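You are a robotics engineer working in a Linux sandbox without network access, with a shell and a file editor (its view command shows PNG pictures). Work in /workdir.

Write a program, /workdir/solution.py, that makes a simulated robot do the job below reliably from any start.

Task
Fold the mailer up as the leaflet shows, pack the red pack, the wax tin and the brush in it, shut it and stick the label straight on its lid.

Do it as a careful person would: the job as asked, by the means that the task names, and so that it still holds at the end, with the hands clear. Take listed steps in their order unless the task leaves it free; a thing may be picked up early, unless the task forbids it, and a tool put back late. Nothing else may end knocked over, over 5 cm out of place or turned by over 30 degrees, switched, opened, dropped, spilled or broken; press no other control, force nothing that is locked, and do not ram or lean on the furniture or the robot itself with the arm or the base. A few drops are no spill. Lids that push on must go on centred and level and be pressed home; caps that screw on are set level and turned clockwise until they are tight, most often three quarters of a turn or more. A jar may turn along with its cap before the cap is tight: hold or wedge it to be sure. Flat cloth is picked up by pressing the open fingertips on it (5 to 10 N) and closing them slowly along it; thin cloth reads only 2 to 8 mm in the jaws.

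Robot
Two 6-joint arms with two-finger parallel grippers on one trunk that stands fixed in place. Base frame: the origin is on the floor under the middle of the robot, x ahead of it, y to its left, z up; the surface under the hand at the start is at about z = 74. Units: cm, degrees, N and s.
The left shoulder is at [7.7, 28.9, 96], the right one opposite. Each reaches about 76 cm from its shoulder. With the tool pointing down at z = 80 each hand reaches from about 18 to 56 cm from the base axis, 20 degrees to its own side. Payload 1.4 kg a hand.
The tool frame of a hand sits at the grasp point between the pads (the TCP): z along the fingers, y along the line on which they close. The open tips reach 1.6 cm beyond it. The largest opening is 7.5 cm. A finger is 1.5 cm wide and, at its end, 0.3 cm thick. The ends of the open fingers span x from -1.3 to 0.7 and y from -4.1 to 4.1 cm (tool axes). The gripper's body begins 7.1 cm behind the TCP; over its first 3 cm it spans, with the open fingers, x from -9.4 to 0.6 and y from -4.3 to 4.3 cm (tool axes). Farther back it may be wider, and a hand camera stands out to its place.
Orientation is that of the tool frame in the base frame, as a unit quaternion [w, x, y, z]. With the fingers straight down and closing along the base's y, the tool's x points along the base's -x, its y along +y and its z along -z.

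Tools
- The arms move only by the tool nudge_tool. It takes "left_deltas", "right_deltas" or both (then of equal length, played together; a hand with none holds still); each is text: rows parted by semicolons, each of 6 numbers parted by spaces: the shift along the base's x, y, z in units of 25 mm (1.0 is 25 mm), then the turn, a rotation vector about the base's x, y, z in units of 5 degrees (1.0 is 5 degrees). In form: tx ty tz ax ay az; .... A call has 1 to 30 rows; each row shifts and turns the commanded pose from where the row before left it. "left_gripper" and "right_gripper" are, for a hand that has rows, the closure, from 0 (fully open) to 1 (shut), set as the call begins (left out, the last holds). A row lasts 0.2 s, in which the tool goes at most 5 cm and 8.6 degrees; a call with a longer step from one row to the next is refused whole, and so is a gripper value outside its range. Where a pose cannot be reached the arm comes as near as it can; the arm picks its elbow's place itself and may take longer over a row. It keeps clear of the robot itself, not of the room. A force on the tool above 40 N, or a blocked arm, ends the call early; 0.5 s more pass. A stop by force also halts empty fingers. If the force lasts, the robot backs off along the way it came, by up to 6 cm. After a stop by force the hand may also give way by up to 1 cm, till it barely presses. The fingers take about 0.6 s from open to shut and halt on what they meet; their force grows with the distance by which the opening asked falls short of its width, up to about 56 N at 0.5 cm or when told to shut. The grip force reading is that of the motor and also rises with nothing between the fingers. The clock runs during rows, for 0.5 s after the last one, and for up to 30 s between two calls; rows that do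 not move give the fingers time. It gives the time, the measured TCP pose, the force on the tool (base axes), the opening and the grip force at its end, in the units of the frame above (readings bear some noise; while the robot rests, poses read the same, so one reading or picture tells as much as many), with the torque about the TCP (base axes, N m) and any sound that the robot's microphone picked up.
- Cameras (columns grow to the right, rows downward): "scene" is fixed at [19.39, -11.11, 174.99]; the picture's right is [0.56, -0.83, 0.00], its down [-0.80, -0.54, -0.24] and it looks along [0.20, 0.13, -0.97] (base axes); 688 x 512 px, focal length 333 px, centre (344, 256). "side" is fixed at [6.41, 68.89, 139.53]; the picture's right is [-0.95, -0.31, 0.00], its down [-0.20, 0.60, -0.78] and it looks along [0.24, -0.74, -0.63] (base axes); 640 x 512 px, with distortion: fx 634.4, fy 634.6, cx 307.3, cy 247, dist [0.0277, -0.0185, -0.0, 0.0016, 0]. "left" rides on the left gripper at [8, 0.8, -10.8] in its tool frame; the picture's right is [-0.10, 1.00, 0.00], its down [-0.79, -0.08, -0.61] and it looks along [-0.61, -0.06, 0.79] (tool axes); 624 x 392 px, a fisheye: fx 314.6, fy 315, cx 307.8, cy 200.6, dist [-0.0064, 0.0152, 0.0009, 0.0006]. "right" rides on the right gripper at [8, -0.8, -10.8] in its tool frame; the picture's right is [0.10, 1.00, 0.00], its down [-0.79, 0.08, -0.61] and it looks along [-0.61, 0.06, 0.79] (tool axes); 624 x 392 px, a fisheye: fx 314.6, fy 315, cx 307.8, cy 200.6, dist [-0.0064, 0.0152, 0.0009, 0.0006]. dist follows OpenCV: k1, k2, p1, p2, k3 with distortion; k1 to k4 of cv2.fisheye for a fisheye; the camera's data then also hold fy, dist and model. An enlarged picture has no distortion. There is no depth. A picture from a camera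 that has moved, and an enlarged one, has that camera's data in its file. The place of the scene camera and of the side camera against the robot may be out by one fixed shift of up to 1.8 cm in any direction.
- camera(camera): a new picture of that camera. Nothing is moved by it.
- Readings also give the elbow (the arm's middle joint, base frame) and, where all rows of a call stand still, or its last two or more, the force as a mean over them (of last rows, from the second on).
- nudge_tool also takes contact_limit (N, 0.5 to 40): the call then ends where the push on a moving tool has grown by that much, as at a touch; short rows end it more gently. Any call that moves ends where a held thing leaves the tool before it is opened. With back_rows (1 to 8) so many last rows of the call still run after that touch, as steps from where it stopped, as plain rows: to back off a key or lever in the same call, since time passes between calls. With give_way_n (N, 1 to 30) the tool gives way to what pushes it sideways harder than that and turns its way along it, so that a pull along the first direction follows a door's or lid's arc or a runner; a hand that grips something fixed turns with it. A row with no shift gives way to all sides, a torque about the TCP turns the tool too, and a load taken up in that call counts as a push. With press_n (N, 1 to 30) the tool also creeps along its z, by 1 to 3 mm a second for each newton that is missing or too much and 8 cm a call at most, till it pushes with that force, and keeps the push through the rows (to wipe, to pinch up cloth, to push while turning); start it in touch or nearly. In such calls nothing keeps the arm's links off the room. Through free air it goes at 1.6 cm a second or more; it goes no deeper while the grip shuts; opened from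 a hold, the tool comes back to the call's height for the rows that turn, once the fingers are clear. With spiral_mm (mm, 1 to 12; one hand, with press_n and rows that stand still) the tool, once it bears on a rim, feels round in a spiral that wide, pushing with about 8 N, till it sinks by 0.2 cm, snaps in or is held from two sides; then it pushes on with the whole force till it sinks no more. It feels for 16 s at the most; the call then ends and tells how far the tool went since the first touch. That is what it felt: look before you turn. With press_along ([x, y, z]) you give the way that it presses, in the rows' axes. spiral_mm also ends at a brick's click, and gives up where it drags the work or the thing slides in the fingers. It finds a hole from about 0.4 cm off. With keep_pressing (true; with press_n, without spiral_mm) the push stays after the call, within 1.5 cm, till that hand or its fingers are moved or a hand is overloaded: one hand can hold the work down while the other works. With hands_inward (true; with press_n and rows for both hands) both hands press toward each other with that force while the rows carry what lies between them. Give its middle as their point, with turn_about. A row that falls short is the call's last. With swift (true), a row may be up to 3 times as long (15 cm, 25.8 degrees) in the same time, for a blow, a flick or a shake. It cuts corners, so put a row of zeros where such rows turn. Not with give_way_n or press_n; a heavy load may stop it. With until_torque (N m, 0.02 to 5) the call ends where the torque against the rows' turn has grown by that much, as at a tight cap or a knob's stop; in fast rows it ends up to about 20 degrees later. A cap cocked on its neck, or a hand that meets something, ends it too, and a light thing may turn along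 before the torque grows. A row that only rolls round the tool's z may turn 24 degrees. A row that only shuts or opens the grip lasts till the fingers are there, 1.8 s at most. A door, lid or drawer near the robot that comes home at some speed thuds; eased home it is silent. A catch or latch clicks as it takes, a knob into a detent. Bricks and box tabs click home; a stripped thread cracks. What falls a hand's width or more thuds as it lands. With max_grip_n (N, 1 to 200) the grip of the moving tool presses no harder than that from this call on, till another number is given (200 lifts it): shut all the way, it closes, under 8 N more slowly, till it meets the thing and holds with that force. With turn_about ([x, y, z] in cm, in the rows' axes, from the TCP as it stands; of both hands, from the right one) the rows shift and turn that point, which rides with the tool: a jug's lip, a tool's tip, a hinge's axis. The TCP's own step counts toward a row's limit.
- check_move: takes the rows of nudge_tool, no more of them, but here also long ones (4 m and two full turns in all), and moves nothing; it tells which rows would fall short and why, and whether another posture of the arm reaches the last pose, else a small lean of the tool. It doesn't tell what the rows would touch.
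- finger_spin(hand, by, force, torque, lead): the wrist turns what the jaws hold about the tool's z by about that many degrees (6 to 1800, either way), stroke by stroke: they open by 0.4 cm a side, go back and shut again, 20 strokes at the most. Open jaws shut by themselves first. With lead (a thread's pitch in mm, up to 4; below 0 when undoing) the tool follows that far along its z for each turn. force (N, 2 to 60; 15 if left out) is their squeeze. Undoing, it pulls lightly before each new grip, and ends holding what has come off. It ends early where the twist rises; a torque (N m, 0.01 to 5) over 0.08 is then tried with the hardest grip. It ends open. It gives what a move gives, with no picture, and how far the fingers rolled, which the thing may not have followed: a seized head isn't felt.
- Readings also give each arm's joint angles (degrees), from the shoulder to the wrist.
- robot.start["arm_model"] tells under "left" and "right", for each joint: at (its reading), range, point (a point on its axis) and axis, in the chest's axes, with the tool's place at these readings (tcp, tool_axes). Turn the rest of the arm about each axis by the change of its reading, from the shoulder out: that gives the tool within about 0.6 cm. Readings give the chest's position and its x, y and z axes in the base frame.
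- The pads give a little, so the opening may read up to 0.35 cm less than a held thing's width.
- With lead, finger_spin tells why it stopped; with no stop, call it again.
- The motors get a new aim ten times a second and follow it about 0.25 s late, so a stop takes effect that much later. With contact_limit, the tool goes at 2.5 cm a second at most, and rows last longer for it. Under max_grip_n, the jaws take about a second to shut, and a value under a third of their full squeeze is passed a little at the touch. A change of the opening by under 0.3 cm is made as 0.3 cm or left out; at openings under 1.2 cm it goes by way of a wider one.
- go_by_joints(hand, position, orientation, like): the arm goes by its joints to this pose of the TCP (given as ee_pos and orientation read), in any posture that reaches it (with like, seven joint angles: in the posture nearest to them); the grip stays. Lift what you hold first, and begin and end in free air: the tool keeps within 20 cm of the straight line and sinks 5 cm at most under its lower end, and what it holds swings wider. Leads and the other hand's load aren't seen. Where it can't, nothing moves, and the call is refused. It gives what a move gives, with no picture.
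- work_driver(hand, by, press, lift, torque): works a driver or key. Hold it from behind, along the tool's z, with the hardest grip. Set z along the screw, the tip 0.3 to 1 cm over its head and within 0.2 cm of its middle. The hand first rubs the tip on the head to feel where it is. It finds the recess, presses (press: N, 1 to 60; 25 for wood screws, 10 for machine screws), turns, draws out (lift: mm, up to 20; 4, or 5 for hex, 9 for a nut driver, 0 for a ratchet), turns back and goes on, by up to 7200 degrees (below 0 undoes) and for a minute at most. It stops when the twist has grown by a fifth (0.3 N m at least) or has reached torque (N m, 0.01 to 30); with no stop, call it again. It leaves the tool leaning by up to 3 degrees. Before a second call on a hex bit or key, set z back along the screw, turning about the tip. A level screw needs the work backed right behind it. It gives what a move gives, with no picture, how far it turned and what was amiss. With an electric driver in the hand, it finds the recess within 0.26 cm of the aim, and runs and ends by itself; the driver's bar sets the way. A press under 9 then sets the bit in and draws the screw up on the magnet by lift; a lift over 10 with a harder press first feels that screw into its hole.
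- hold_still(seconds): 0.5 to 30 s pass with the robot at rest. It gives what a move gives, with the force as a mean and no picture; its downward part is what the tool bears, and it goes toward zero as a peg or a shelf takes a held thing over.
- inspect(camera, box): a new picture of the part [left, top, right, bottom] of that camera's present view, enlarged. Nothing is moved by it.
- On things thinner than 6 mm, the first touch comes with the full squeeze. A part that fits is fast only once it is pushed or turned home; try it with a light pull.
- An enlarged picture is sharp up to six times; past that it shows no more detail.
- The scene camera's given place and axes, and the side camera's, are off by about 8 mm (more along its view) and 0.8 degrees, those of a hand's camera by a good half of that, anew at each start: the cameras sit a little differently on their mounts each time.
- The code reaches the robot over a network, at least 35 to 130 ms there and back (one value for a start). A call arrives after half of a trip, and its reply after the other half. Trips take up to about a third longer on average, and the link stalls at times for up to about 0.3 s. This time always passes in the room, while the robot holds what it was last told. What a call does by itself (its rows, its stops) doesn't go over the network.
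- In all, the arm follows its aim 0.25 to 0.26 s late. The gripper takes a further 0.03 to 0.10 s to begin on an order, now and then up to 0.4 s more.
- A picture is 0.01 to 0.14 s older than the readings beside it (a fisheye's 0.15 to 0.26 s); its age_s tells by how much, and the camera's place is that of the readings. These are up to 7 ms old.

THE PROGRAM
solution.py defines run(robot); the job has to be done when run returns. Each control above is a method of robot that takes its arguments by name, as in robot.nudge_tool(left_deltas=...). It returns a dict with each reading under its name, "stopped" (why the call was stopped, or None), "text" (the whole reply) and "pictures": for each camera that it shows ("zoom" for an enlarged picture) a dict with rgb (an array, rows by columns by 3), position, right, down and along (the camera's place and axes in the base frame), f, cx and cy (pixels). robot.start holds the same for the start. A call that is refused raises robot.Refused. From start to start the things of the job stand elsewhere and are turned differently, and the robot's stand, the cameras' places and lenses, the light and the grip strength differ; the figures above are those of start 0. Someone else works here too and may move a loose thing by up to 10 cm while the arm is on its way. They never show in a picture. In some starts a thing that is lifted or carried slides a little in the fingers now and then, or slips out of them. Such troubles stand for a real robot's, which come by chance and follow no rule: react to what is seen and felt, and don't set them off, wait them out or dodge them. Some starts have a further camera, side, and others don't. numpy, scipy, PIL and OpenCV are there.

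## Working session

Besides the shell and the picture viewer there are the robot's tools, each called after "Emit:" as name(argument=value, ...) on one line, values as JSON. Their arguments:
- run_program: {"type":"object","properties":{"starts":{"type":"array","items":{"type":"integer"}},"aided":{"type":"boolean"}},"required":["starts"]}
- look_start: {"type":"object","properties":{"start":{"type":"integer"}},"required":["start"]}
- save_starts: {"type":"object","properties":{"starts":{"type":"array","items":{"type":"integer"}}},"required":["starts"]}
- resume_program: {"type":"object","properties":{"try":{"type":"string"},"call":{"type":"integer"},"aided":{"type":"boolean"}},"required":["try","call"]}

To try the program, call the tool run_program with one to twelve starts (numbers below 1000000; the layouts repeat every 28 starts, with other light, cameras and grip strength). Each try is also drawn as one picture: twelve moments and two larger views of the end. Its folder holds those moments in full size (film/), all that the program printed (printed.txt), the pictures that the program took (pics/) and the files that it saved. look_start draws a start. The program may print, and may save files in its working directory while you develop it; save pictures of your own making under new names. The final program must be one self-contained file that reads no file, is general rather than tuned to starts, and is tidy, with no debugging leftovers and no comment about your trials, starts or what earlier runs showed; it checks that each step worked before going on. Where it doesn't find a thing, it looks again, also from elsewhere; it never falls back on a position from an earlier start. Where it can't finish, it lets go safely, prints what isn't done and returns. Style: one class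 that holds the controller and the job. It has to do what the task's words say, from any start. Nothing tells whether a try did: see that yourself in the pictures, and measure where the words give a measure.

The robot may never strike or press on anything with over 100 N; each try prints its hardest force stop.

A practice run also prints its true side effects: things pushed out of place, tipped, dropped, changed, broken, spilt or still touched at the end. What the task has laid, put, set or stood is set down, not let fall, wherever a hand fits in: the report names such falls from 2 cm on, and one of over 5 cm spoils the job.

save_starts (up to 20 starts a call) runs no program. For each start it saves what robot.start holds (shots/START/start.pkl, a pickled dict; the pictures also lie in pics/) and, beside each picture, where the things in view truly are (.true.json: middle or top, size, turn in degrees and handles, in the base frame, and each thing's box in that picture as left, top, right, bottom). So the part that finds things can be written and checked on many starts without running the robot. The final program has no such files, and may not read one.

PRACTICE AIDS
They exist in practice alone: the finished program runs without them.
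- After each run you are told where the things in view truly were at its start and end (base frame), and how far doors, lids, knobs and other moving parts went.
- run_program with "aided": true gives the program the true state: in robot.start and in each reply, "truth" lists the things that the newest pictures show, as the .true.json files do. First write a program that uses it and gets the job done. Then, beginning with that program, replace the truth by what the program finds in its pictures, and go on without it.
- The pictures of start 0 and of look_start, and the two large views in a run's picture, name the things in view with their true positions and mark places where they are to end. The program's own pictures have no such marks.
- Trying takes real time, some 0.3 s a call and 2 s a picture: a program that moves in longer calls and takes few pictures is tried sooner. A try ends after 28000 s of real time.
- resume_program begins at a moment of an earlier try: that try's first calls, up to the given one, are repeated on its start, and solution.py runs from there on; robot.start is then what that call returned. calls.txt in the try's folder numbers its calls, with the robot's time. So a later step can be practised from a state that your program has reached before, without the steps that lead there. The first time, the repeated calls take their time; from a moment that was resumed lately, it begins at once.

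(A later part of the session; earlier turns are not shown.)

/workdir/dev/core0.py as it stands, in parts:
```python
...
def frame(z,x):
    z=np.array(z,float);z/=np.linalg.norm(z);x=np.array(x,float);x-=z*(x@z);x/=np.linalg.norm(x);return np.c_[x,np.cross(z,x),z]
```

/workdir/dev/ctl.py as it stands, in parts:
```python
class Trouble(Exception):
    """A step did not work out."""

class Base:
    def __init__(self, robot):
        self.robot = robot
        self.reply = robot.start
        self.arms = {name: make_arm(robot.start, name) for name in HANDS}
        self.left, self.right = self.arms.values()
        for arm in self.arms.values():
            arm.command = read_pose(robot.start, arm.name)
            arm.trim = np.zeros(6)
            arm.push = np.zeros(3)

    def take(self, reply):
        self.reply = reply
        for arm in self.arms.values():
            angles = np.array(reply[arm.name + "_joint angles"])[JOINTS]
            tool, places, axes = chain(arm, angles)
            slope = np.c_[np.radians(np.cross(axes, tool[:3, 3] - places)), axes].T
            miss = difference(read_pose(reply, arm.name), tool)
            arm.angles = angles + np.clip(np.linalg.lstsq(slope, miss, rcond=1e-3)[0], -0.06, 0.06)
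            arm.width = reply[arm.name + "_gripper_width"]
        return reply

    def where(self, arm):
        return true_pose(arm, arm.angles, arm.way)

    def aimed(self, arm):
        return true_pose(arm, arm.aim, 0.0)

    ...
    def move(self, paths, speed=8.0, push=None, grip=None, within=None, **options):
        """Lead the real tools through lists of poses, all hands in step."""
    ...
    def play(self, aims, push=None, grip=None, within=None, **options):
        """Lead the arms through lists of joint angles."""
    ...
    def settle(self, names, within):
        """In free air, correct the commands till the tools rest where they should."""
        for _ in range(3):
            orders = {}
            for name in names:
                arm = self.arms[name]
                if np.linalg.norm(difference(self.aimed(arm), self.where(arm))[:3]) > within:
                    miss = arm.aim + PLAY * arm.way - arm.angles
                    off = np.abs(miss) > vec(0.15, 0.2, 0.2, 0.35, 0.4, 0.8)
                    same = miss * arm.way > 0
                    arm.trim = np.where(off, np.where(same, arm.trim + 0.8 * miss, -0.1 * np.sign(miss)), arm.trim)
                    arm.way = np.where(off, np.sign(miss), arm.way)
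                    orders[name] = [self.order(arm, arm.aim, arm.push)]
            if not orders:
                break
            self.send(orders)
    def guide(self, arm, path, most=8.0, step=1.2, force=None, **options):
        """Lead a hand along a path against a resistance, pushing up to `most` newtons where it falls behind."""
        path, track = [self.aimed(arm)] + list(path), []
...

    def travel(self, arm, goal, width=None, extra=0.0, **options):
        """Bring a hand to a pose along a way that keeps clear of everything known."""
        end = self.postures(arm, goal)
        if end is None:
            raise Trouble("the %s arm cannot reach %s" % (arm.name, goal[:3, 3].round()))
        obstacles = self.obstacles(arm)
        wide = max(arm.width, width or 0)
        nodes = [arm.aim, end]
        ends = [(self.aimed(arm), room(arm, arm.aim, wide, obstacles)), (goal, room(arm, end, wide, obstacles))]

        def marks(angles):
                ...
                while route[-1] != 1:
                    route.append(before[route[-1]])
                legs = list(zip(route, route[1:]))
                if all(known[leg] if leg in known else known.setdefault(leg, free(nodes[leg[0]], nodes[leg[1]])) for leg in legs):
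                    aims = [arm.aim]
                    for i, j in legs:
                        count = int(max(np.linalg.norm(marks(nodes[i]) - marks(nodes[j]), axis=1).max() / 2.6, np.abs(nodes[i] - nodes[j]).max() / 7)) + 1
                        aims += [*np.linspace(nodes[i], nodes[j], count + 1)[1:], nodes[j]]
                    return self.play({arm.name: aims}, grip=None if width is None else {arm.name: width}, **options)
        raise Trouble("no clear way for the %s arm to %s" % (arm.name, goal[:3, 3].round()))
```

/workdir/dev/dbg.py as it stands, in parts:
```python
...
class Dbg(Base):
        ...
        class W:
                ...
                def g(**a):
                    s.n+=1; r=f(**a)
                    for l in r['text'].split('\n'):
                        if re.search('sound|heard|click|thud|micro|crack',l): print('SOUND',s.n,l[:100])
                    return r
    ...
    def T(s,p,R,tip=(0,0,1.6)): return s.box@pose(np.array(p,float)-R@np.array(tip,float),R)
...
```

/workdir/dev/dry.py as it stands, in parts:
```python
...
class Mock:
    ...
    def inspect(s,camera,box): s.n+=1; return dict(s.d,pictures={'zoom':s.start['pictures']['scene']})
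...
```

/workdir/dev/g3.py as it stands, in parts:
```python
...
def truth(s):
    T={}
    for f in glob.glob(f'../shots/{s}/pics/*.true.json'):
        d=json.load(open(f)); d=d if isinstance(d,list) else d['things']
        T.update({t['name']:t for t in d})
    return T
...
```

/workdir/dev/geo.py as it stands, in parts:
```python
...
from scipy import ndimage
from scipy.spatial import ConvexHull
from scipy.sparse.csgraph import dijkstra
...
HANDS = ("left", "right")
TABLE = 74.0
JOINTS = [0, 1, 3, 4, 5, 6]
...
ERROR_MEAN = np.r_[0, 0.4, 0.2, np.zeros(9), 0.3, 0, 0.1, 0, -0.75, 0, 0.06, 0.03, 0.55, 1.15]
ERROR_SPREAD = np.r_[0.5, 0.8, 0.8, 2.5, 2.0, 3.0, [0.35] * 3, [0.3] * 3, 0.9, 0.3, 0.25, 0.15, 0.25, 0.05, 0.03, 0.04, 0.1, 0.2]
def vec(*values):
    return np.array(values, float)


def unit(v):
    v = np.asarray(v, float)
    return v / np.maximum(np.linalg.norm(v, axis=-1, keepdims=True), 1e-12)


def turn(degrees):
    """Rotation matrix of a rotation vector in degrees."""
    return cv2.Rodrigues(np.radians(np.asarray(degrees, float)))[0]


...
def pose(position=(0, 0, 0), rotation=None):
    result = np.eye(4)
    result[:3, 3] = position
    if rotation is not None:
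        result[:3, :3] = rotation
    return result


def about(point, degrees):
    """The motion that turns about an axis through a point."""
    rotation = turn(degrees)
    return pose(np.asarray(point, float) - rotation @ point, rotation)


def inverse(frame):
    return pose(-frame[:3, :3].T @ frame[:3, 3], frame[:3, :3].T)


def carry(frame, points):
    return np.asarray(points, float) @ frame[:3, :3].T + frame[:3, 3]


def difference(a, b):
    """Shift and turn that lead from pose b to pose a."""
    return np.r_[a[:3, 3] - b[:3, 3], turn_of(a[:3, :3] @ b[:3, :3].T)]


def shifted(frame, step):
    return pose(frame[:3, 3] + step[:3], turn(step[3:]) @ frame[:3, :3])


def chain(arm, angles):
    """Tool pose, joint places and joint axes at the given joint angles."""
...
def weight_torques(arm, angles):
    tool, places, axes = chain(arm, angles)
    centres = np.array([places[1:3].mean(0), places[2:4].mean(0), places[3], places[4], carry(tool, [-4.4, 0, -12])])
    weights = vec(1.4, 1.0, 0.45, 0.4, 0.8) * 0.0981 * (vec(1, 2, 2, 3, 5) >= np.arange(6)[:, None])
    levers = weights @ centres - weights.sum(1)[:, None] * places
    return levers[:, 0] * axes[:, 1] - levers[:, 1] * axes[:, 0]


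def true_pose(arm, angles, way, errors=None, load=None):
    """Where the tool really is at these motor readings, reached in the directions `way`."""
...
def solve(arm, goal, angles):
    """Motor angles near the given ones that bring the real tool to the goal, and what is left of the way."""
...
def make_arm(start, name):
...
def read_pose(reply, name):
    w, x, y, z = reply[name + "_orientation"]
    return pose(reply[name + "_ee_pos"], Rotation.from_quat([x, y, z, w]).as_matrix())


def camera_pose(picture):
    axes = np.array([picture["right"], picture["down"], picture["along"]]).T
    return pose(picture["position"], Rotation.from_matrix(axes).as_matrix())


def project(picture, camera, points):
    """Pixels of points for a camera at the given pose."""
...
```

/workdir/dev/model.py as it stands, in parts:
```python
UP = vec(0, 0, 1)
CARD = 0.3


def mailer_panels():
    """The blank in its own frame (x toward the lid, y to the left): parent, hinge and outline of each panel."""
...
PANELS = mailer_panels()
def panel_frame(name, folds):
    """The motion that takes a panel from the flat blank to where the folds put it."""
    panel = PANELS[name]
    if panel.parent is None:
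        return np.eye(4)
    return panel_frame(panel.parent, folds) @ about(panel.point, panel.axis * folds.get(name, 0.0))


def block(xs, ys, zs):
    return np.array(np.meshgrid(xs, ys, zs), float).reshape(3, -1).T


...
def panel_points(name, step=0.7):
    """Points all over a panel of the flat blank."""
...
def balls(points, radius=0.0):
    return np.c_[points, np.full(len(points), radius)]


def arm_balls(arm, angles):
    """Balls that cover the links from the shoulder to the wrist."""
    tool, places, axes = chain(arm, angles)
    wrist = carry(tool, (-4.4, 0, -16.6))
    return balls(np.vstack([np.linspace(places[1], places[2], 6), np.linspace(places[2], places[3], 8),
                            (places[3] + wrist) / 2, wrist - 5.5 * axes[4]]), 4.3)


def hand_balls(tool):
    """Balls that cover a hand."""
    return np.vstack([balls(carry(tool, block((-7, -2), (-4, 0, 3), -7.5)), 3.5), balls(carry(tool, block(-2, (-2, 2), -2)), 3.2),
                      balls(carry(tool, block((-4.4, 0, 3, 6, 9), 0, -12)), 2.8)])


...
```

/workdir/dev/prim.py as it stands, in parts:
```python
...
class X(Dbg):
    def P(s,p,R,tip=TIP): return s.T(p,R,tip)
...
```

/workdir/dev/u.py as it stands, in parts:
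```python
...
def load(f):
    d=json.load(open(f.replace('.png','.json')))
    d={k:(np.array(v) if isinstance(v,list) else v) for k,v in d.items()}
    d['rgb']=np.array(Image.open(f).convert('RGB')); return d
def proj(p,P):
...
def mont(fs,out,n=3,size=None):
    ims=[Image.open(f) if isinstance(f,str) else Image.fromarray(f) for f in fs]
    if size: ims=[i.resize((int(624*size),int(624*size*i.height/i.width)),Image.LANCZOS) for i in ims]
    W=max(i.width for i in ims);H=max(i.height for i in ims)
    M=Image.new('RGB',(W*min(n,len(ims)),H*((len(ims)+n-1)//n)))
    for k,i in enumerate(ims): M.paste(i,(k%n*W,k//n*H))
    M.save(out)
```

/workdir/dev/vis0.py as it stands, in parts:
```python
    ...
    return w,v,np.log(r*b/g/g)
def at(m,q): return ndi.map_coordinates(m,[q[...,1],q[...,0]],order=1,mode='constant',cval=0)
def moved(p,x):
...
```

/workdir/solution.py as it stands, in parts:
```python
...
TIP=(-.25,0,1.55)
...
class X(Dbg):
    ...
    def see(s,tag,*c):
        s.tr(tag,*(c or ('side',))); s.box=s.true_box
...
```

```bash
mkdir -p /workdir/src; cd /workdir/src; cp ../dev/geo.py ../dev/model.py .; cat > sight.py <<'E'


def sample(image, pixels):
    return ndimage.map_coordinates(image, [pixels[..., 1], pixels[..., 0]], order=1, mode="constant")


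def fill(image, pixels, value=1):
    cv2.fillPoly(image, [np.round(np.clip(pixels, -5000, 5000) * 16).astype(np.int32)], value, shift=4)
    return image


def make_view(picture, camera, hidden=()):
    """A picture with its colours measured against the table's, and `card`: 1 on cardboard, -1 off it, 0 where unsure."""
    rgb = cv2.GaussianBlur(picture["rgb"].astype(np.float32), (0, 0), 0.8) + 8
    some = rgb[::4, ::4].reshape(-1, 3)
    plain = some[np.ptp(np.log(some), axis=1) < 0.24]
    plain = plain[plain[:, 1] > max(70, 0.5 * np.percentile(some[:, 0], 95))]
    red, green, blue = np.moveaxis(rgb / (np.median(plain, 0) if len(plain) > 100 else np.percentile(some[:, 0], 95)), 2, 0)
    seen = np.ones(red.shape, np.float32)
    for ball in hidden:
        ray = unit(ball[:3] - camera[:3, 3])
        if ray @ camera[:3, 2] > 0.2:
            across = unit(np.cross(ray, camera[:3, 0])) * ball[3]
            fill(seen, project(picture, camera, [ball[:3] + turn(ray * angle) @ across for angle in range(0, 360, 30)]), 0)
    card = np.clip(np.log(red / blue) / 0.23 - 1, -1, 1)
    sure = (np.abs(np.log(red * blue / green ** 2) + 0.1) < 0.35) & (red > np.where(card > 0, 0.2, 0.55))
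    return SimpleNamespace(picture=picture, camera=camera, red=red, green=green, blue=blue, seen=seen,
                           card=(card * sure * seen).astype(np.float32))


@lru_cache(None)
def panel_rim(name):
    """Points around a panel of the flat blank, each followed by one just outside, one farther along and one above."""
    outline = PANELS[name].outline
    if cv2.contourArea(outline.astype(np.float32), True) < 0:
        outline = outline[::-1]
    rim = []
    for a, b in zip(outline, np.roll(outline, -1, 0)):
        along = np.r_[unit(b - a), 0]
        for point in np.linspace(a, b, int(np.linalg.norm(b - a) / 0.6) + 1, endpoint=False):
            rim.append(np.r_[point, CARD / 2] + CARD / 2 * np.array([0 * UP, np.cross(along, UP), along, UP]))
    return np.array(rim)


def mailer_rims(folds):
    return np.vstack([carry(panel_frame(name, folds), panel_rim(name)) for name in PANELS])


def mailer_mask(view, pixels):
    mask = np.zeros(view.card.shape, np.uint8)
    for outline in np.split(pixels, np.cumsum([len(panel_rim(name)) for name in PANELS])[:-1]):
        fill(mask, outline)
    return mask


def covered(evidence, mask):
    return cv2.mean(evidence, mask)[0] * cv2.countNonZero(mask)


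def pixel_size(view, point):
    return np.linalg.norm(point - view.camera[:3, 3]) / view.picture["f"]


def mailer_score(views, frame, rims):
    """Square centimetres of cardboard, less those of other things, that the mailer would cover in the views."""
    points = carry(frame, rims[:, 0])
    return sum(covered(view.card, mailer_mask(view, project(view.picture, view.camera, points))) * pixel_size(view, frame[:3, 3]) ** 2
               for view in views)


def find_edges(view, camera, rims, reach):
    """For the rim points on the silhouette, how many pixels farther out the cardboard really ends."""
    pixels = project(view.picture, camera, rims)
    out, along, above = np.moveaxis(pixels[:, 1:] - pixels[:, :1], 1, 0)
    normals = unit(along[:, ::-1] * (1, -1))
    normals *= np.sign((normals * out).sum(1))[:, None]
    pixels = pixels[:, 0] + above * FACE((normals * above).sum(1))[:, None]
    mask = mailer_mask(view, pixels).astype(np.float32)
    chosen = np.flatnonzero((sample(1 - mask, pixels[:, None] + normals[:, None] * vec(3, 6)[:, None]).min(1) > 0.9)
                            & (sample(mask, pixels - 4 * normals) > 0.9))
    offsets = np.arange(-reach - 4, reach + 4.1, 0.5)
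    profiles = sample(view.card, pixels[chosen, None] + normals[chosen, None] * offsets[:, None])
    windows = np.lib.stride_tricks.sliding_window_view(profiles, 17, axis=1)
    strength = np.minimum(windows[..., :4].mean(2), -windows[..., -4:].mean(2)) + 0.25 * (windows[..., 6] - windows[..., 10])
    best = (strength - 0.1 * np.abs(offsets[8:-8]) / reach).argmax(1)
    found = strength.max(1) > 0.6
    windows = windows[np.arange(len(best)), best][found]
    high, low = windows[:, :3].mean(1), windows[:, -3:].mean(1)
    misses = offsets[best[found]] - 0.25 + 0.5 * (windows.sum(1) - 17 * low) / np.maximum(high - low, 0.5)
    telling = (np.abs(profiles[:, [0, -1]]).min(1) > 0.5) | found
    return chosen[found], normals[chosen[found]], misses, telling.sum()


def fit_outline(views, model, spread, reaches=(1.2, 0.8, 0.5, 0.3, 0.25)):
    """Fit the terms of `model(view, terms)`, which gives a camera pose and rim points, to the cardboard's edges."""
    terms, prior = np.zeros(len(spread)), np.diag(np.asarray(spread, float) ** -2)
    for reach in reaches:
        slopes, misses, telling = [], [], 0
        for view in views:
            camera, rims = model(view, terms)
            size = pixel_size(view, rims[:60, 0].mean(0))
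            chosen, normals, miss, count = find_edges(view, camera, rims, max(2, round(reach / size)))
            models = [model(view, terms + step) for step in np.vstack([0 * terms, 0.01 * np.eye(len(terms))])]
            across = np.array([(project(view.picture, camera, rims[chosen, 0]) * normals).sum(1) for camera, rims in models])
            slopes.append((across[1:] - across[0]).T / 0.01 * size)
            misses.append(miss * size)
            telling += count
        slopes, misses, step = np.vstack(slopes), np.concatenate(misses), 0 * terms
        for _ in range(5):
            weighted = slopes.T / (1 + ((misses - slopes @ step) / (reach / 3)) ** 2) / 0.15 ** 2
            step = np.linalg.solve(weighted @ slopes + prior, weighted @ misses - prior @ terms)
        terms = terms + step
    return SimpleNamespace(terms=terms, weight=weighted @ slopes, count=len(misses), share=len(misses) / max(telling, 1),res=np.median(np.abs(misses - slopes @ step)))


def place_camera(view, rims, doubt):
    """Where a camera must be to see the mailer as it does, with its aim in doubt by some degrees."""
    points, outside = rims[::4, 0], rims[::4, 0] + 8 * (rims[::4, 1] - rims[::4, 0])
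    free = sample(mailer_mask(view, project(view.picture, view.camera, rims[:, 0])), project(view.picture, view.camera, outside)) == 0
    pairs = np.array([points + 0.6 * (points - outside), points - 0.6 * (points - outside)])[:, free]
    soft = cv2.GaussianBlur(view.card, (0, 0), 3)
    steps = np.linspace(-doubt, doubt, 2 * int(min(doubt + 2, 6)) + 1)
    cameras = [view.camera @ pose(rotation=turn(angles)) for angles in block(steps, steps, steps[::2])]
    start = max(cameras, key=lambda camera: vec(1, -1) @ sample(soft, project(view.picture, camera, pairs)).sum(1))
    fit = fit_outline([view], lambda view, terms: (shifted(start, terms), rims), np.repeat([1.2, doubt / 2], 3), (1.5, 1.2, 0.8, 0.5, 0.3, 0.25))
    fit.camera = shifted(start, fit.terms)
    return fit
E
cat > ../dev/t1.py <<'E'
import pickle,sys,time
for f in('geo','model','sight'): exec(open(f'../src/{f}.py').read())
from u import mont
from scipy.optimize import least_squares
np.set_printoptions(precision=2,suppress=True,linewidth=200)
for FACE in (np.sign,lambda x:0*x+1,lambda x:np.where(x>0,1,0)):
  for s in [3,11,12]:
    st,L=pickle.load(open(f'../runs/007_start{s}/log.pkl','rb')); T={t['name']:t for t in st['truth']}
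    d=np.array(T['mailer left inner wall']['handles'][0])-T['mailer right inner wall']['handles'][0]
    B=pose([*T['mailer']['centre'][:2],74],turn([0,0,np.degrees(np.arctan2(-d[0],d[1]))])); rims=carry(B,mailer_rims({}))
    for h in HANDS:
        arm=make_arm(st,h); D=[]; R=[]; t0=time.time(); P=[l for l in L if 'pic' in l and l['h']==h]
        for l in P:
            cam=camera_pose(l['pic']); f=place_camera(make_view(l['pic'],cam),rims,8); R.append((f.count,f.share,f.res*10))
            if f.count<60 or f.share<.75: continue
            Tt=read_pose(l['r'],h); q=np.array(l['r'][h+'_joint angles'])[JOINTS]
            tool,places,axes=chain(arm,q); J=np.c_[np.radians(np.cross(axes, tool[:3, 3] - places)), axes].T
            way=np.tanh(4*np.linalg.solve(J,difference(pose(*l['cmd']),Tt)))
            C=np.linalg.inv(f.weight+1e-4*np.eye(6))*.1+np.diag([.05]*3+[.1]*3)**2
            D.append((q,way,inverse(Tt)@cam,f.camera,np.linalg.cholesky(np.linalg.inv(C)).T))
        res=lambda e:np.r_[np.ravel([W@difference(true_pose(arm,q,way,e)@shifted(m,e[6:12]),c) for q,way,m,c,W in D]),(e-ERROR_MEAN)/ERROR_SPREAD]
        r=least_squares(res,ERROR_MEAN,loss='soft_l1',f_scale=2)
        M=shifted(D[0][2],r.x[6:12]); g=np.median([l['pic']['rgb'][...,0] for l in P],0); tips=[]
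        for k in(-1,1):
            q=project(P[0]['pic'],M,vec(.5,k*3.9,1.55)); x,y=q.astype(int)-22; w=g[y:y+44,x:x+44]; w=cv2.resize(w,None,fx=4,fy=4); m=np.argwhere(w<(w[0].mean()+np.percentile(w,3))/2); m=m[m[:,0]<m[0,0]+8]
            tips.append((m.mean(0)[::-1]+.5)/4-.5+(x,y))
        t=least_squares(lambda p:(project(P[0]['pic'],M,[p[:3]+(k*p[3],k*3.9,0) for k in(-1,1)])-tips).ravel(),vec(.5,0,1.5,0)).x
        print(s,h,len(D),np.median(R,0),'cost %.0f'%r.cost,r.x[6:9],r.x[12:15],'tip',t,'%.0fs'%(time.time()-t0))
E
cd ../dev; python3 t1.py
```

```text
3 left 26 [170.     1.     0.24] cost 147 [ 0.09 -0.15 -0.06] [-1.27 -0.37  0.3 ] tip [0.54 0.08 1.38 0.01] 12s
3 right 26 [164.     0.99   0.19] cost 77 [-0.06 -0.15 -0.14] [0.8  0.   0.12] tip [ 0.59  0.02  1.44 -0.03] 9s
11 left 26 [169.     0.99   0.2 ] cost 77 [-0.44 -0.1  -0.07] [-0.09 -0.02  0.15] tip [0.55 0.01 1.44 0.  ] 8s
11 right 26 [166.5    1.     0.21] cost 71 [-0.47 -0.19  0.39] [0.81 0.24 0.18] tip [ 0.56  0.03  1.39 -0.05] 8s
12 left 26 [155.     0.99   0.2 ] cost 89 [-0.36 -0.25 -0.83] [ 1.03 -0.07 -0.01] tip [ 0.47  0.06  1.41 -0.03] 9s
12 right 26 [181.5    1.     0.23] cost 97 [0.02 0.27 0.54] [0.93 0.01 0.28] tip [ 0.56 -0.04  1.42 -0.01] 8s
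3 left 26 [172.5    0.99   0.23] cost 116 [ 0.04 -0.11 -0.1 ] [-1.29 -0.41  0.13] tip [0.51 0.11 1.35 0.01] 9s
3 right 26 [165.     0.99   0.21] cost 70 [-0.11 -0.19 -0.12] [0.82 0.02 0.15] tip [ 0.56 -0.01  1.47 -0.03] 11s
11 left 26 [169.    1.    0.2] cost 64 [-0.48 -0.06 -0.06] [-0.15 -0.07  0.09] tip [0.53 0.03 1.45 0.01] 9s
11 right 26 [168.5    1.     0.22] cost 67 [-0.5  -0.22  0.44] [0.82 0.23 0.19] tip [ 0.54  0.    1.44 -0.05] 9s
12 left 26 [156.     0.99   0.2 ] cost 69 [-0.41 -0.19 -0.83] [ 1.01 -0.06 -0.1 ] tip [ 0.44  0.1   1.43 -0.02] 9s
12 right 26 [180.5    1.     0.23] cost 81 [-0.    0.25  0.59] [ 0.95 -0.02  0.26] tip [ 0.54 -0.05  1.47 -0.01] 6s
3 left 26 [170.5    1.     0.23] cost 128 [ 0.06 -0.13 -0.08] [-1.28 -0.37  0.21] tip [0.52 0.09 1.36 0.01] 8s
3 right 26 [166.     1.     0.19] cost 67 [-0.09 -0.17 -0.12] [0.82 0.02 0.11] tip [ 0.57  0.    1.46 -0.03] 8s
11 left 26 [169.    1.    0.2] cost 69 [-0.46 -0.08 -0.06] [-0.12 -0.03  0.12] tip [0.54 0.02 1.45 0.01] 6s
11 right 26 [168.     0.99   0.21] cost 62 [-0.49 -0.21  0.42] [0.81 0.24 0.17] tip [ 0.54  0.01  1.42 -0.05] 7s
12 left 26 [155.5    0.99   0.19] cost 75 [-0.38 -0.22 -0.83] [ 1.03 -0.05 -0.06] tip [ 0.45  0.08  1.43 -0.02] 7s
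12 right 26 [181.     1.     0.24] cost 85 [0.   0.26 0.56] [0.95 0.   0.25] tip [ 0.55 -0.05  1.44 -0.01] 6s
```

```bash
cd /workdir/dev; cat > g5.py <<'E'
from u import *; from lay import truth; import pickle
ims=[]
for n in('red pack','wax tin','brush'):
  row=[]
  for s in range(28):
    st=pickle.load(open(f'../shots/{s}/start.pkl','rb')); T=truth(s)
    for c in('right',):
        p=st['pictures'][c]
        if n not in [t['name'] for t in json.load(open(f'../shots/{s}/pics/000_{c}.true.json'))]: continue
        q=proj(p,T[n]['centre']); d=np.linalg.norm(p['position']-T[n]['centre'])
        row.append((d,cv2.resize(cv2.getRectSubPix(p['rgb'],(100,100),tuple(q)),(150,150))))
  row.sort(key=lambda r:r[0]); ims+=[r[1] for r in row[:10]]; print(T.get(n))
mont(ims,'../tmp/a.png',10)
E
python3 g5.py
```

```text
Traceback (most recent call last):
  File "/workdir/dev/g5.py", line 9, in <module>
    if n not in [t['name'] for t in json.load(open(f'../shots/{s}/pics/000_{c}.true.json'))]: continue
                 ~^^^^^^^^
TypeError: string indices must be integers, not 'str'
```

View /workdir/tmp/a.png

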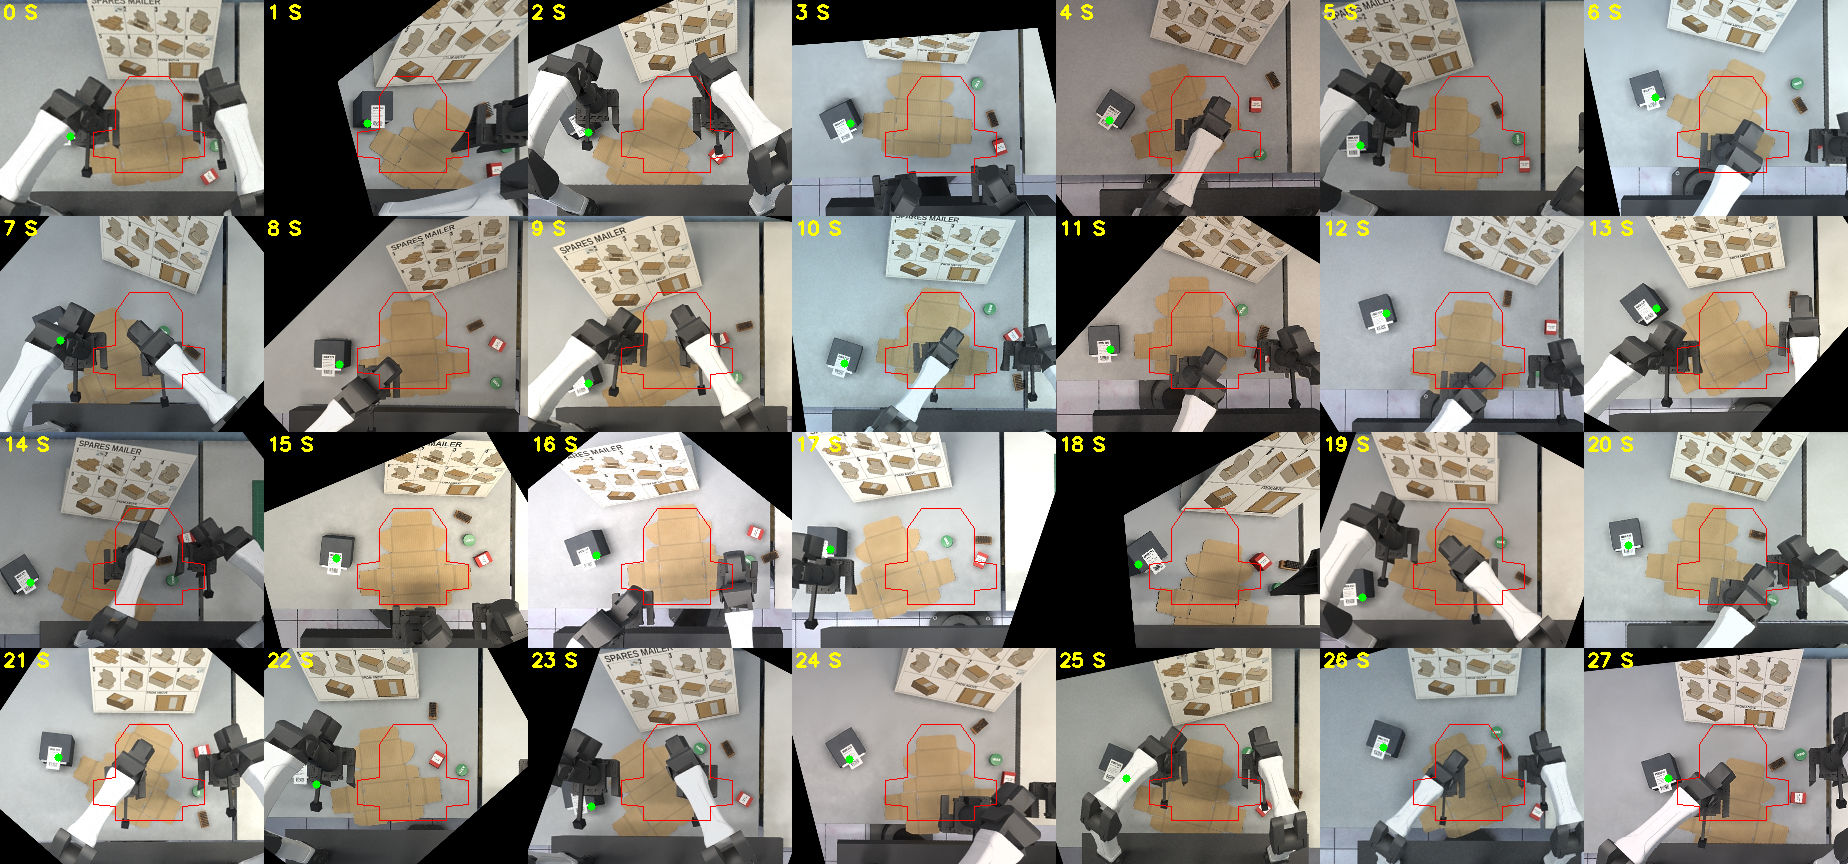

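```bash
cd /workdir/src; python3 - <<'E'
s=open('sight.py').read()
s=s.replace("""    pixels = pixels[:, 0] + above * FACE((normals * above).sum(1))[:, None]
""","""    facing = np.sign(((rims[:, 3] - rims[:, 0]) * (camera[:3, 3] - rims[:, 0])).sum(1))
    pixels = pixels[:, 0] + above * facing[:, None]
""").replace(",res=np.median(np.abs(misses - slopes @ step)))",")")
s+='''

def find_fingertips(pictures, mount):
    """Pixels of the two open fingertips, which stay put in all pictures of a hand's camera."""
    brightness = np.percentile([picture["rgb"][..., 0] for picture in pictures], 70, axis=0)
    tips = []
    for left, top in project(pictures[0], mount, FINGER_ENDS).astype(int) - 20:
        patch = cv2.resize(brightness[top:top + 40, left:left + 40], None, fx=4, fy=4)
        dark = np.argwhere(patch <= (patch[0].mean() + np.percentile(patch, 3)) / 2)
        tips.append((dark[dark[:, 0] < dark[0, 0] + 8].mean(0)[::-1] + 0.5) / 4 - 0.5 + (left, top))
    return np.array(tips)


def climb(score, start, steps, rounds=4):
    """Pattern search for the terms with the highest score."""
    terms, steps = np.array(start, float), np.diag(steps).astype(float)
    best = score(terms)
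    while rounds:
        trials = terms + np.vstack([steps, -steps])
        scores = [score(trial) for trial in trials]
        if max(scores) > best:
            terms, best = trials[np.argmax(scores)], max(scores)
        else:
            steps, rounds = steps / 2, rounds - 1
    return terms, best
'''
open('sight.py','w').write(s)
s=open('geo.py').read()
s=s.replace("from scipy.spatial import ConvexHull","from scipy.optimize import least_squares\nfrom scipy.spatial import ConvexHull")
s=s.replace("def about(","""def on_table(x, y, yaw=0.0):
    return pose((x, y, TABLE), turn((0, 0, yaw)))


def place_of(frame):
    return vec(frame[0, 3], frame[1, 3], np.degrees(np.arctan2(frame[1, 0], frame[0, 0])))


def cos_sin(degrees):
    return vec(np.cos(np.radians(degrees)), np.sin(np.radians(degrees)))


def lean(arm, yaw=0.0, pitch=0.0, roll=0.0):
    \"\"\"A hand pointing down, pitched forward, then rolled and turned toward the robot's middle.\"\"\"
    return turn((0, 0, -arm.side * yaw)) @ turn((-arm.side * roll, 0, 0)) @ turn((0, -pitch, 0)) @ np.diag([-1.0, 1, -1])


def about(""")
open('geo.py','w').write(s)
s=open('model.py').read()
s=s.replace("CARD = 0.3\n","CARD = 0.3\nTIP = vec(-0.25, 0, 1.55)\nFINGER_ENDS = np.array([(0.52, -3.9, 1.43), (0.52, 3.9, 1.43)])\n")
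open('model.py','w').write(s.rstrip()+'\n')
s=open('../dev/ctl.py').read()
s=s.replace("class Base:\n",'class MailerJob:\n    """Drives both arms; folds, packs, shuts and labels the mailer."""\n\n')
s=s.replace("""            arm.push = np.zeros(3)

""","""            arm.push = np.zeros(3)
            arm.mount = inverse(arm.command) @ camera_pose(robot.start["pictures"][arm.name])
            arm.tips = None
        self.scene_error = np.eye(4)
        self.box = None
        self.folds = {}
        self.things = {}
        self.take(robot.start)

    # Motion

""",1).replace("            self.send(orders)\n    def guide","            self.send(orders)\n\n    def guide")
s=s.replace('''    def travel(self, arm, goal, width=None, extra=0.0, **options):
        """Bring a hand to a pose along a way that keeps clear of everything known."""
''','''    def route(self, arm, goal, width, extra):
        """Joint angles along a way to the goal that keeps clear of everything known."""
''').replace("return self.play({arm.name: aims}, grip=None if width is None else {arm.name: width}, **options)","return aims")
s=s.rstrip()+'''

    def travel(self, arm, goal, grip=None, extra=0.0, **options):
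        for attempt in range(3):
            aims = self.route(arm, goal, grip, extra + attempt)
            try:
                return self.play({arm.name: aims}, grip=None if grip is None else {arm.name: grip}, **options)
            except Trouble:
                if attempt == 2:
                    raise

    def obstacles(self, arm):
        other = self.other(arm)
        found = [balls(block((15.5, 13, 10, 7, 4), np.arange(-42, 42, 2), (80.2, 82.7, 85.2)), 2),
                 balls(block(6, (-30, 30), (88, 92, 96)), 7.5), arm_balls(other, other.angles), hand_balls(self.where(other))]
        if "label feeder" not in self.things:
            found.append(balls(block(np.arange(20, 60, 4), np.arange(-40, 56, 4), TABLE + 3), 4.7))
        if self.box is not None:
            found += [balls(carry(self.box @ panel_frame(name, self.folds), panel_points(name)), CARD / 2) for name in PANELS]
        return np.vstack(found + [balls(carry(frame, solid_points(name)), 0.3) for name, frame in self.things.items()])

    def other(self, arm):
        return self.left if arm is self.right else self.right

    def at(self, point, rotation, tip=TIP):
        """The tool pose that puts a point of the hand on a point in the mailer's frame."""
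        return self.box @ pose(np.asarray(point, float) - rotation @ tip, rotation)

    def go(self, arm, path, speed=12, press=None, grip=None, **options):
        """Move one hand; `press` is a downward force, or a force in the mailer's frame."""
        push = None if press is None else {arm.name: -UP * press if np.isscalar(press) else self.box[:3, :3] @ press}
        self.move({arm.name: path}, speed, push, None if grip is None else {arm.name: grip}, **options)

    def jaws(self, arm, width, force=200, rest=5):
        self.move({arm.name: self.aimed(arm)}, push={arm.name: arm.push}, grip={arm.name: width}, max_grip_n=force, rest=rest)

    def rise(self, arm, height):
        if arm.push.any():
            self.go(arm, pose(0.7 * UP) @ self.where(arm), speed=3, rest=0)
        self.go(arm, pose(height * UP) @ self.aimed(arm))

    def park(self, arm):
        self.travel(arm, pose((32, 40 * arm.side, 97), lean(arm, 50, 5)), 7.5, max_grip_n=200)
'''
open('ctl.py','w').write('\n\n'+s.lstrip('\n'))
E
cat > see.py <<'E'

    # Seeing

    def view(self, name, points=None):
        """A new picture of a camera, enlarged around the points if any are given."""
        hidden = np.vstack([arm_balls(arm, arm.angles) + vec(0, 0, 0, 1.5) for arm in self.arms.values() if arm.name != name])
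        if name in HANDS:
            arm = self.arms[name]
            picture = self.take(self.robot.camera(camera=name))["pictures"][name]
            return make_view(picture, self.camera(arm), hidden)
        if points is None:
            picture = self.robot.camera(camera=name)["pictures"][name]
        else:
            whole = self.robot.start["pictures"][name]
            pixels = project(whole, self.scene_error @ camera_pose(whole), points)
            size = vec(*whole["rgb"].shape[1::-1])
            low = np.clip(pixels.min(0) - 0.05 * whole["f"], 0, size - 60)
            high = np.clip(pixels.max(0) + 0.05 * whole["f"], low + 60, size)
            picture = self.robot.inspect(camera=name, box=[int(x) for x in (*low, *high)])["pictures"]["zoom"]
        return make_view(picture, self.scene_error @ camera_pose(picture), hidden)

    def camera(self, arm):
        return self.where(arm) @ shifted(arm.mount, arm.errors[6:12])

    def search_mailer(self, views, places):
        rims = mailer_rims(self.folds)

        def score(place):
            return mailer_score(views, on_table(*place), rims)

        starts = sorted(places, key=score)[-4:]
        self.box = on_table(*max((climb(score, start, (2, 2, 8)) for start in starts), key=lambda found: found[1])[0])

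    def find_blank(self):
        for _ in range(3):
            view = self.view("scene")
            self.search_mailer([view], block(np.arange(18, 55, 4), np.arange(-20, 29, 4), np.arange(-60, 61, 20)))
            fit = place_camera(view, carry(self.box, mailer_rims({})), 2)
            if fit.count > 60 and fit.share > 0.7:
                self.scene_error = fit.camera @ inverse(camera_pose(view.picture))
                return
            for arm in self.arms.values():
                self.travel(arm, pose((-3, 6 * arm.side, 0)) @ self.aimed(arm))
        raise Trouble("the mailer is not to be seen")

    def calibrate(self):
        """Learn the errors of both arms and their cameras from views of the flat blank."""
        sightings, rims = [], mailer_rims({})
        before = self.view("scene", carry(self.box, rims[:, 0]))
        for arm in self.arms.values():
            pictures = []
            for x, y, z, *angles in STUDY_POSES:
                try:
                    self.travel(arm, pose((max(self.box[0, 3], 31) + x, self.box[1, 3] + arm.side * y, TABLE + z), lean(arm, *angles)), 7.5)
                except Trouble:
                    continue
                view = self.view(arm.name)
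                fit = place_camera(view, carry(self.box, rims), 10 if len(pictures) < 2 else 4)
                if fit.count > 50 and fit.share > 0.8:
                    doubt = 0.1 * np.linalg.inv(fit.weight + 1e-4 * np.eye(6)) + np.diag(np.repeat([0.05, 0.1], 3) ** 2)
                    sightings.append((arm, arm.angles, arm.way, inverse(self.box) @ fit.camera, np.linalg.cholesky(np.linalg.inv(doubt)).T))
                    pictures.append(view.picture)
                    if len(pictures) in (1, 2, 3, 6):
                        self.solve_errors(sightings)
            self.park(arm)
            if len(pictures) < 7:
                raise Trouble("the %s camera did not see the mailer well enough" % arm.name)
            arm.tips = find_fingertips(pictures, shifted(arm.mount, arm.errors[6:12]))
            self.solve_errors(sightings)
        for view in before, self.view("scene", carry(self.box, rims[:, 0])):
            view.camera = self.scene_error @ camera_pose(view.picture)
            fit = place_camera(view, carry(self.box, rims), 2)
            self.scene_error = fit.camera @ inverse(camera_pose(view.picture))
        if fit.share < 0.7 or np.linalg.norm(difference(view.camera @ inverse(fit.camera) @ self.box, self.box)[:2]) > 0.5:
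            raise Trouble("the mailer was moved while the hands looked at it")

    def solve_errors(self, sightings):
        loads = [weight_torques(arm, angles) for arm, angles, *_ in sightings]

        def misses(terms):
            box, errors = on_table(*terms[:3]), dict(zip(HANDS, terms[3:].reshape(2, -1)))
            found = [(errors[name] - ERROR_MEAN) / ERROR_SPREAD for name in HANDS]
            mounts = {name: shifted(arm.mount, errors[name][6:12]) for name, arm in self.arms.items()}
            for (arm, angles, way, camera, weight), load in zip(sightings, loads):
                found.append(weight @ difference(true_pose(arm, angles, way, errors[arm.name], load) @ mounts[arm.name], box @ camera))
            for name, arm in self.arms.items():
                if arm.tips is not None:
                    found.append((project(self.robot.start["pictures"][name], mounts[name], FINGER_ENDS) - arm.tips).ravel())
            return np.concatenate(found)

        terms = least_squares(misses, np.r_[place_of(self.box), self.left.errors, self.right.errors], loss="soft_l1", f_scale=2, ftol=1e-3).x
        self.scene_error = on_table(*terms[:3]) @ inverse(self.box) @ self.scene_error
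        self.box, (self.left.errors, self.right.errors) = on_table(*terms[:3]), terms[3:].reshape(2, -1)
E
cat > const.py <<'E'


# Where each hand looks at the blank from: ahead, outward and above its middle, then yaw, pitch and roll.
STUDY_POSES = ((0, 10, 20, 0, 0, 0), (0, 6, 15, 40, 5, 0), (2, 8, 15, 90, 5, 0), (8, 4, 13, 100, 15, 10),
               (0, 10, 13, 90, 30, 0), (-4, 14, 13, 90, 46, 0), (-4, 4, 12, 60, 25, -15), (-4, 0, 12, 20, 15, 15),
               (-1, 6, 12, 0, 30, 0), (-1, 16, 12, 0, 15, 38), (0, 8, 13, 0, 26, 22), (4, 10, 13, -20, 8, 10))
E
cat > harness.py <<'E'


import pickle, glob, time, traceback
np.set_printoptions(precision=2,suppress=True,linewidth=200)
class Dev(MailerJob):
    def __init__(s,robot,resume=None):
        MailerJob.__init__(s,robot); s.n=0; s.truth={}; s.fresh={}; s.told={}; s.tbox=None; s.start0=None
        class W:
            start=robot.start
            def __getattr__(w,k):
                f=getattr(robot,k)
                if k=='Refused': return f
                def g(**a):
                    s.n+=1; r=f(**a); s.note(r); return r
                return g
        s.robot=W(); s.note(robot.start)
        if resume:
            d=glob.glob('/workdir/runs/%s*'%resume[0])[0]
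            s.__dict__.update(pickle.load(open(d+'/state%d.pkl'%resume[1],'rb'))); s.left,s.right=s.arms.values(); s.take(robot.start)
            W.start=pickle.load(open(d+'/start.pkl','rb'))
        pickle.dump(dict(W.start),open('start.pkl','wb'))
    def save(s):
        pickle.dump({k:v for k,v in s.__dict__.items() if k not in('robot','reply')},open('state%d.pkl'%s.n,'wb'))
    def log(s,*a):
        with open('log.txt','a') as f: print(s.n,*a,file=f)
    def note(s,r):
        F={t['name']:t for t in r.get('truth') or []}; s.fresh.update(F); s.truth.update(F)
        if 'mailer' in F: s.tbox=on_table(*F['mailer']['centre'][:2],F['mailer']['yaw']+90)
        elif all('mailer %s wall top'%h in F for h in HANDS):
            a,c=[np.array(F['mailer %s wall top'%h]['centre']) for h in HANDS]; d=a-c
            if min(a[2],c[2])>80: s.tbox=on_table(*(a+c)[:2]/2,np.degrees(np.arctan2(-d[0],d[1])))
    def view(s,name,*a,**k):
        v=MailerJob.view(s,name,*a,**k)
        with open('views.pkl','ab') as f: pickle.dump(dict(n=s.n,name=name,picture={**v.picture,'rgb':cv2.imencode('.jpg',v.picture['rgb'][...,::-1],[1,95,cv2.IMWRITE_JPEG_SAMPLING_FACTOR,0x111111])[1]},camera=v.camera,seen=np.packbits(v.seen>0),box=s.box,folds=dict(s.folds),things=dict(s.things),tbox=s.tbox,truth=s.truth),f)
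        return v
    def send(s,orders,*a,**k):
        try: return MailerJob.send(s,orders,*a,**k)
        except Trouble as e: s.log('STOP',str(e)[:150],[f.name for f in traceback.extract_stack()[-7:-2]]); raise
def run(robot):
    try: go(robot)
    except Exception as e: print('FAILED',repr(e)[:200],[(f.name,f.lineno) for f in traceback.extract_tb(e.__traceback__)[1:]])
E
cat > mk.sh <<'E'
#!/bin/bash
cd /workdir/src; cat geo.py model.py sight.py const.py ctl.py see.py $(ls fold.py finish.py 2>/dev/null | sort -r) harness.py ${1:-e.py} > ../solution.py; python3 -m py_compile ../solution.py
E
chmod +x mk.sh; cat > e.py <<'E'
def go(robot):
    s=Dev(robot); t=time.time()
    for a in s.arms.values(): s.park(a)
    s.find_blank(); print(place_of(s.box),place_of(s.tbox))
    s.calibrate(); print(s.n,place_of(s.box),place_of(s.tbox),time.time()-t); s.save()
    for a in s.arms.values():
        print(a.errors[[*range(9),12,13,14]])
        s.view(a.name)
        for x,y,yaw in((36,22,70),(44,26,0),(42,6,0)):
            s.travel(a,pose((x,y*a.side,96),lean(a,yaw,3))); s.view(a.name)
        s.park(a)
    s.view('scene'); s.save()
E
./mk.sh
```

```text
(no output)
```

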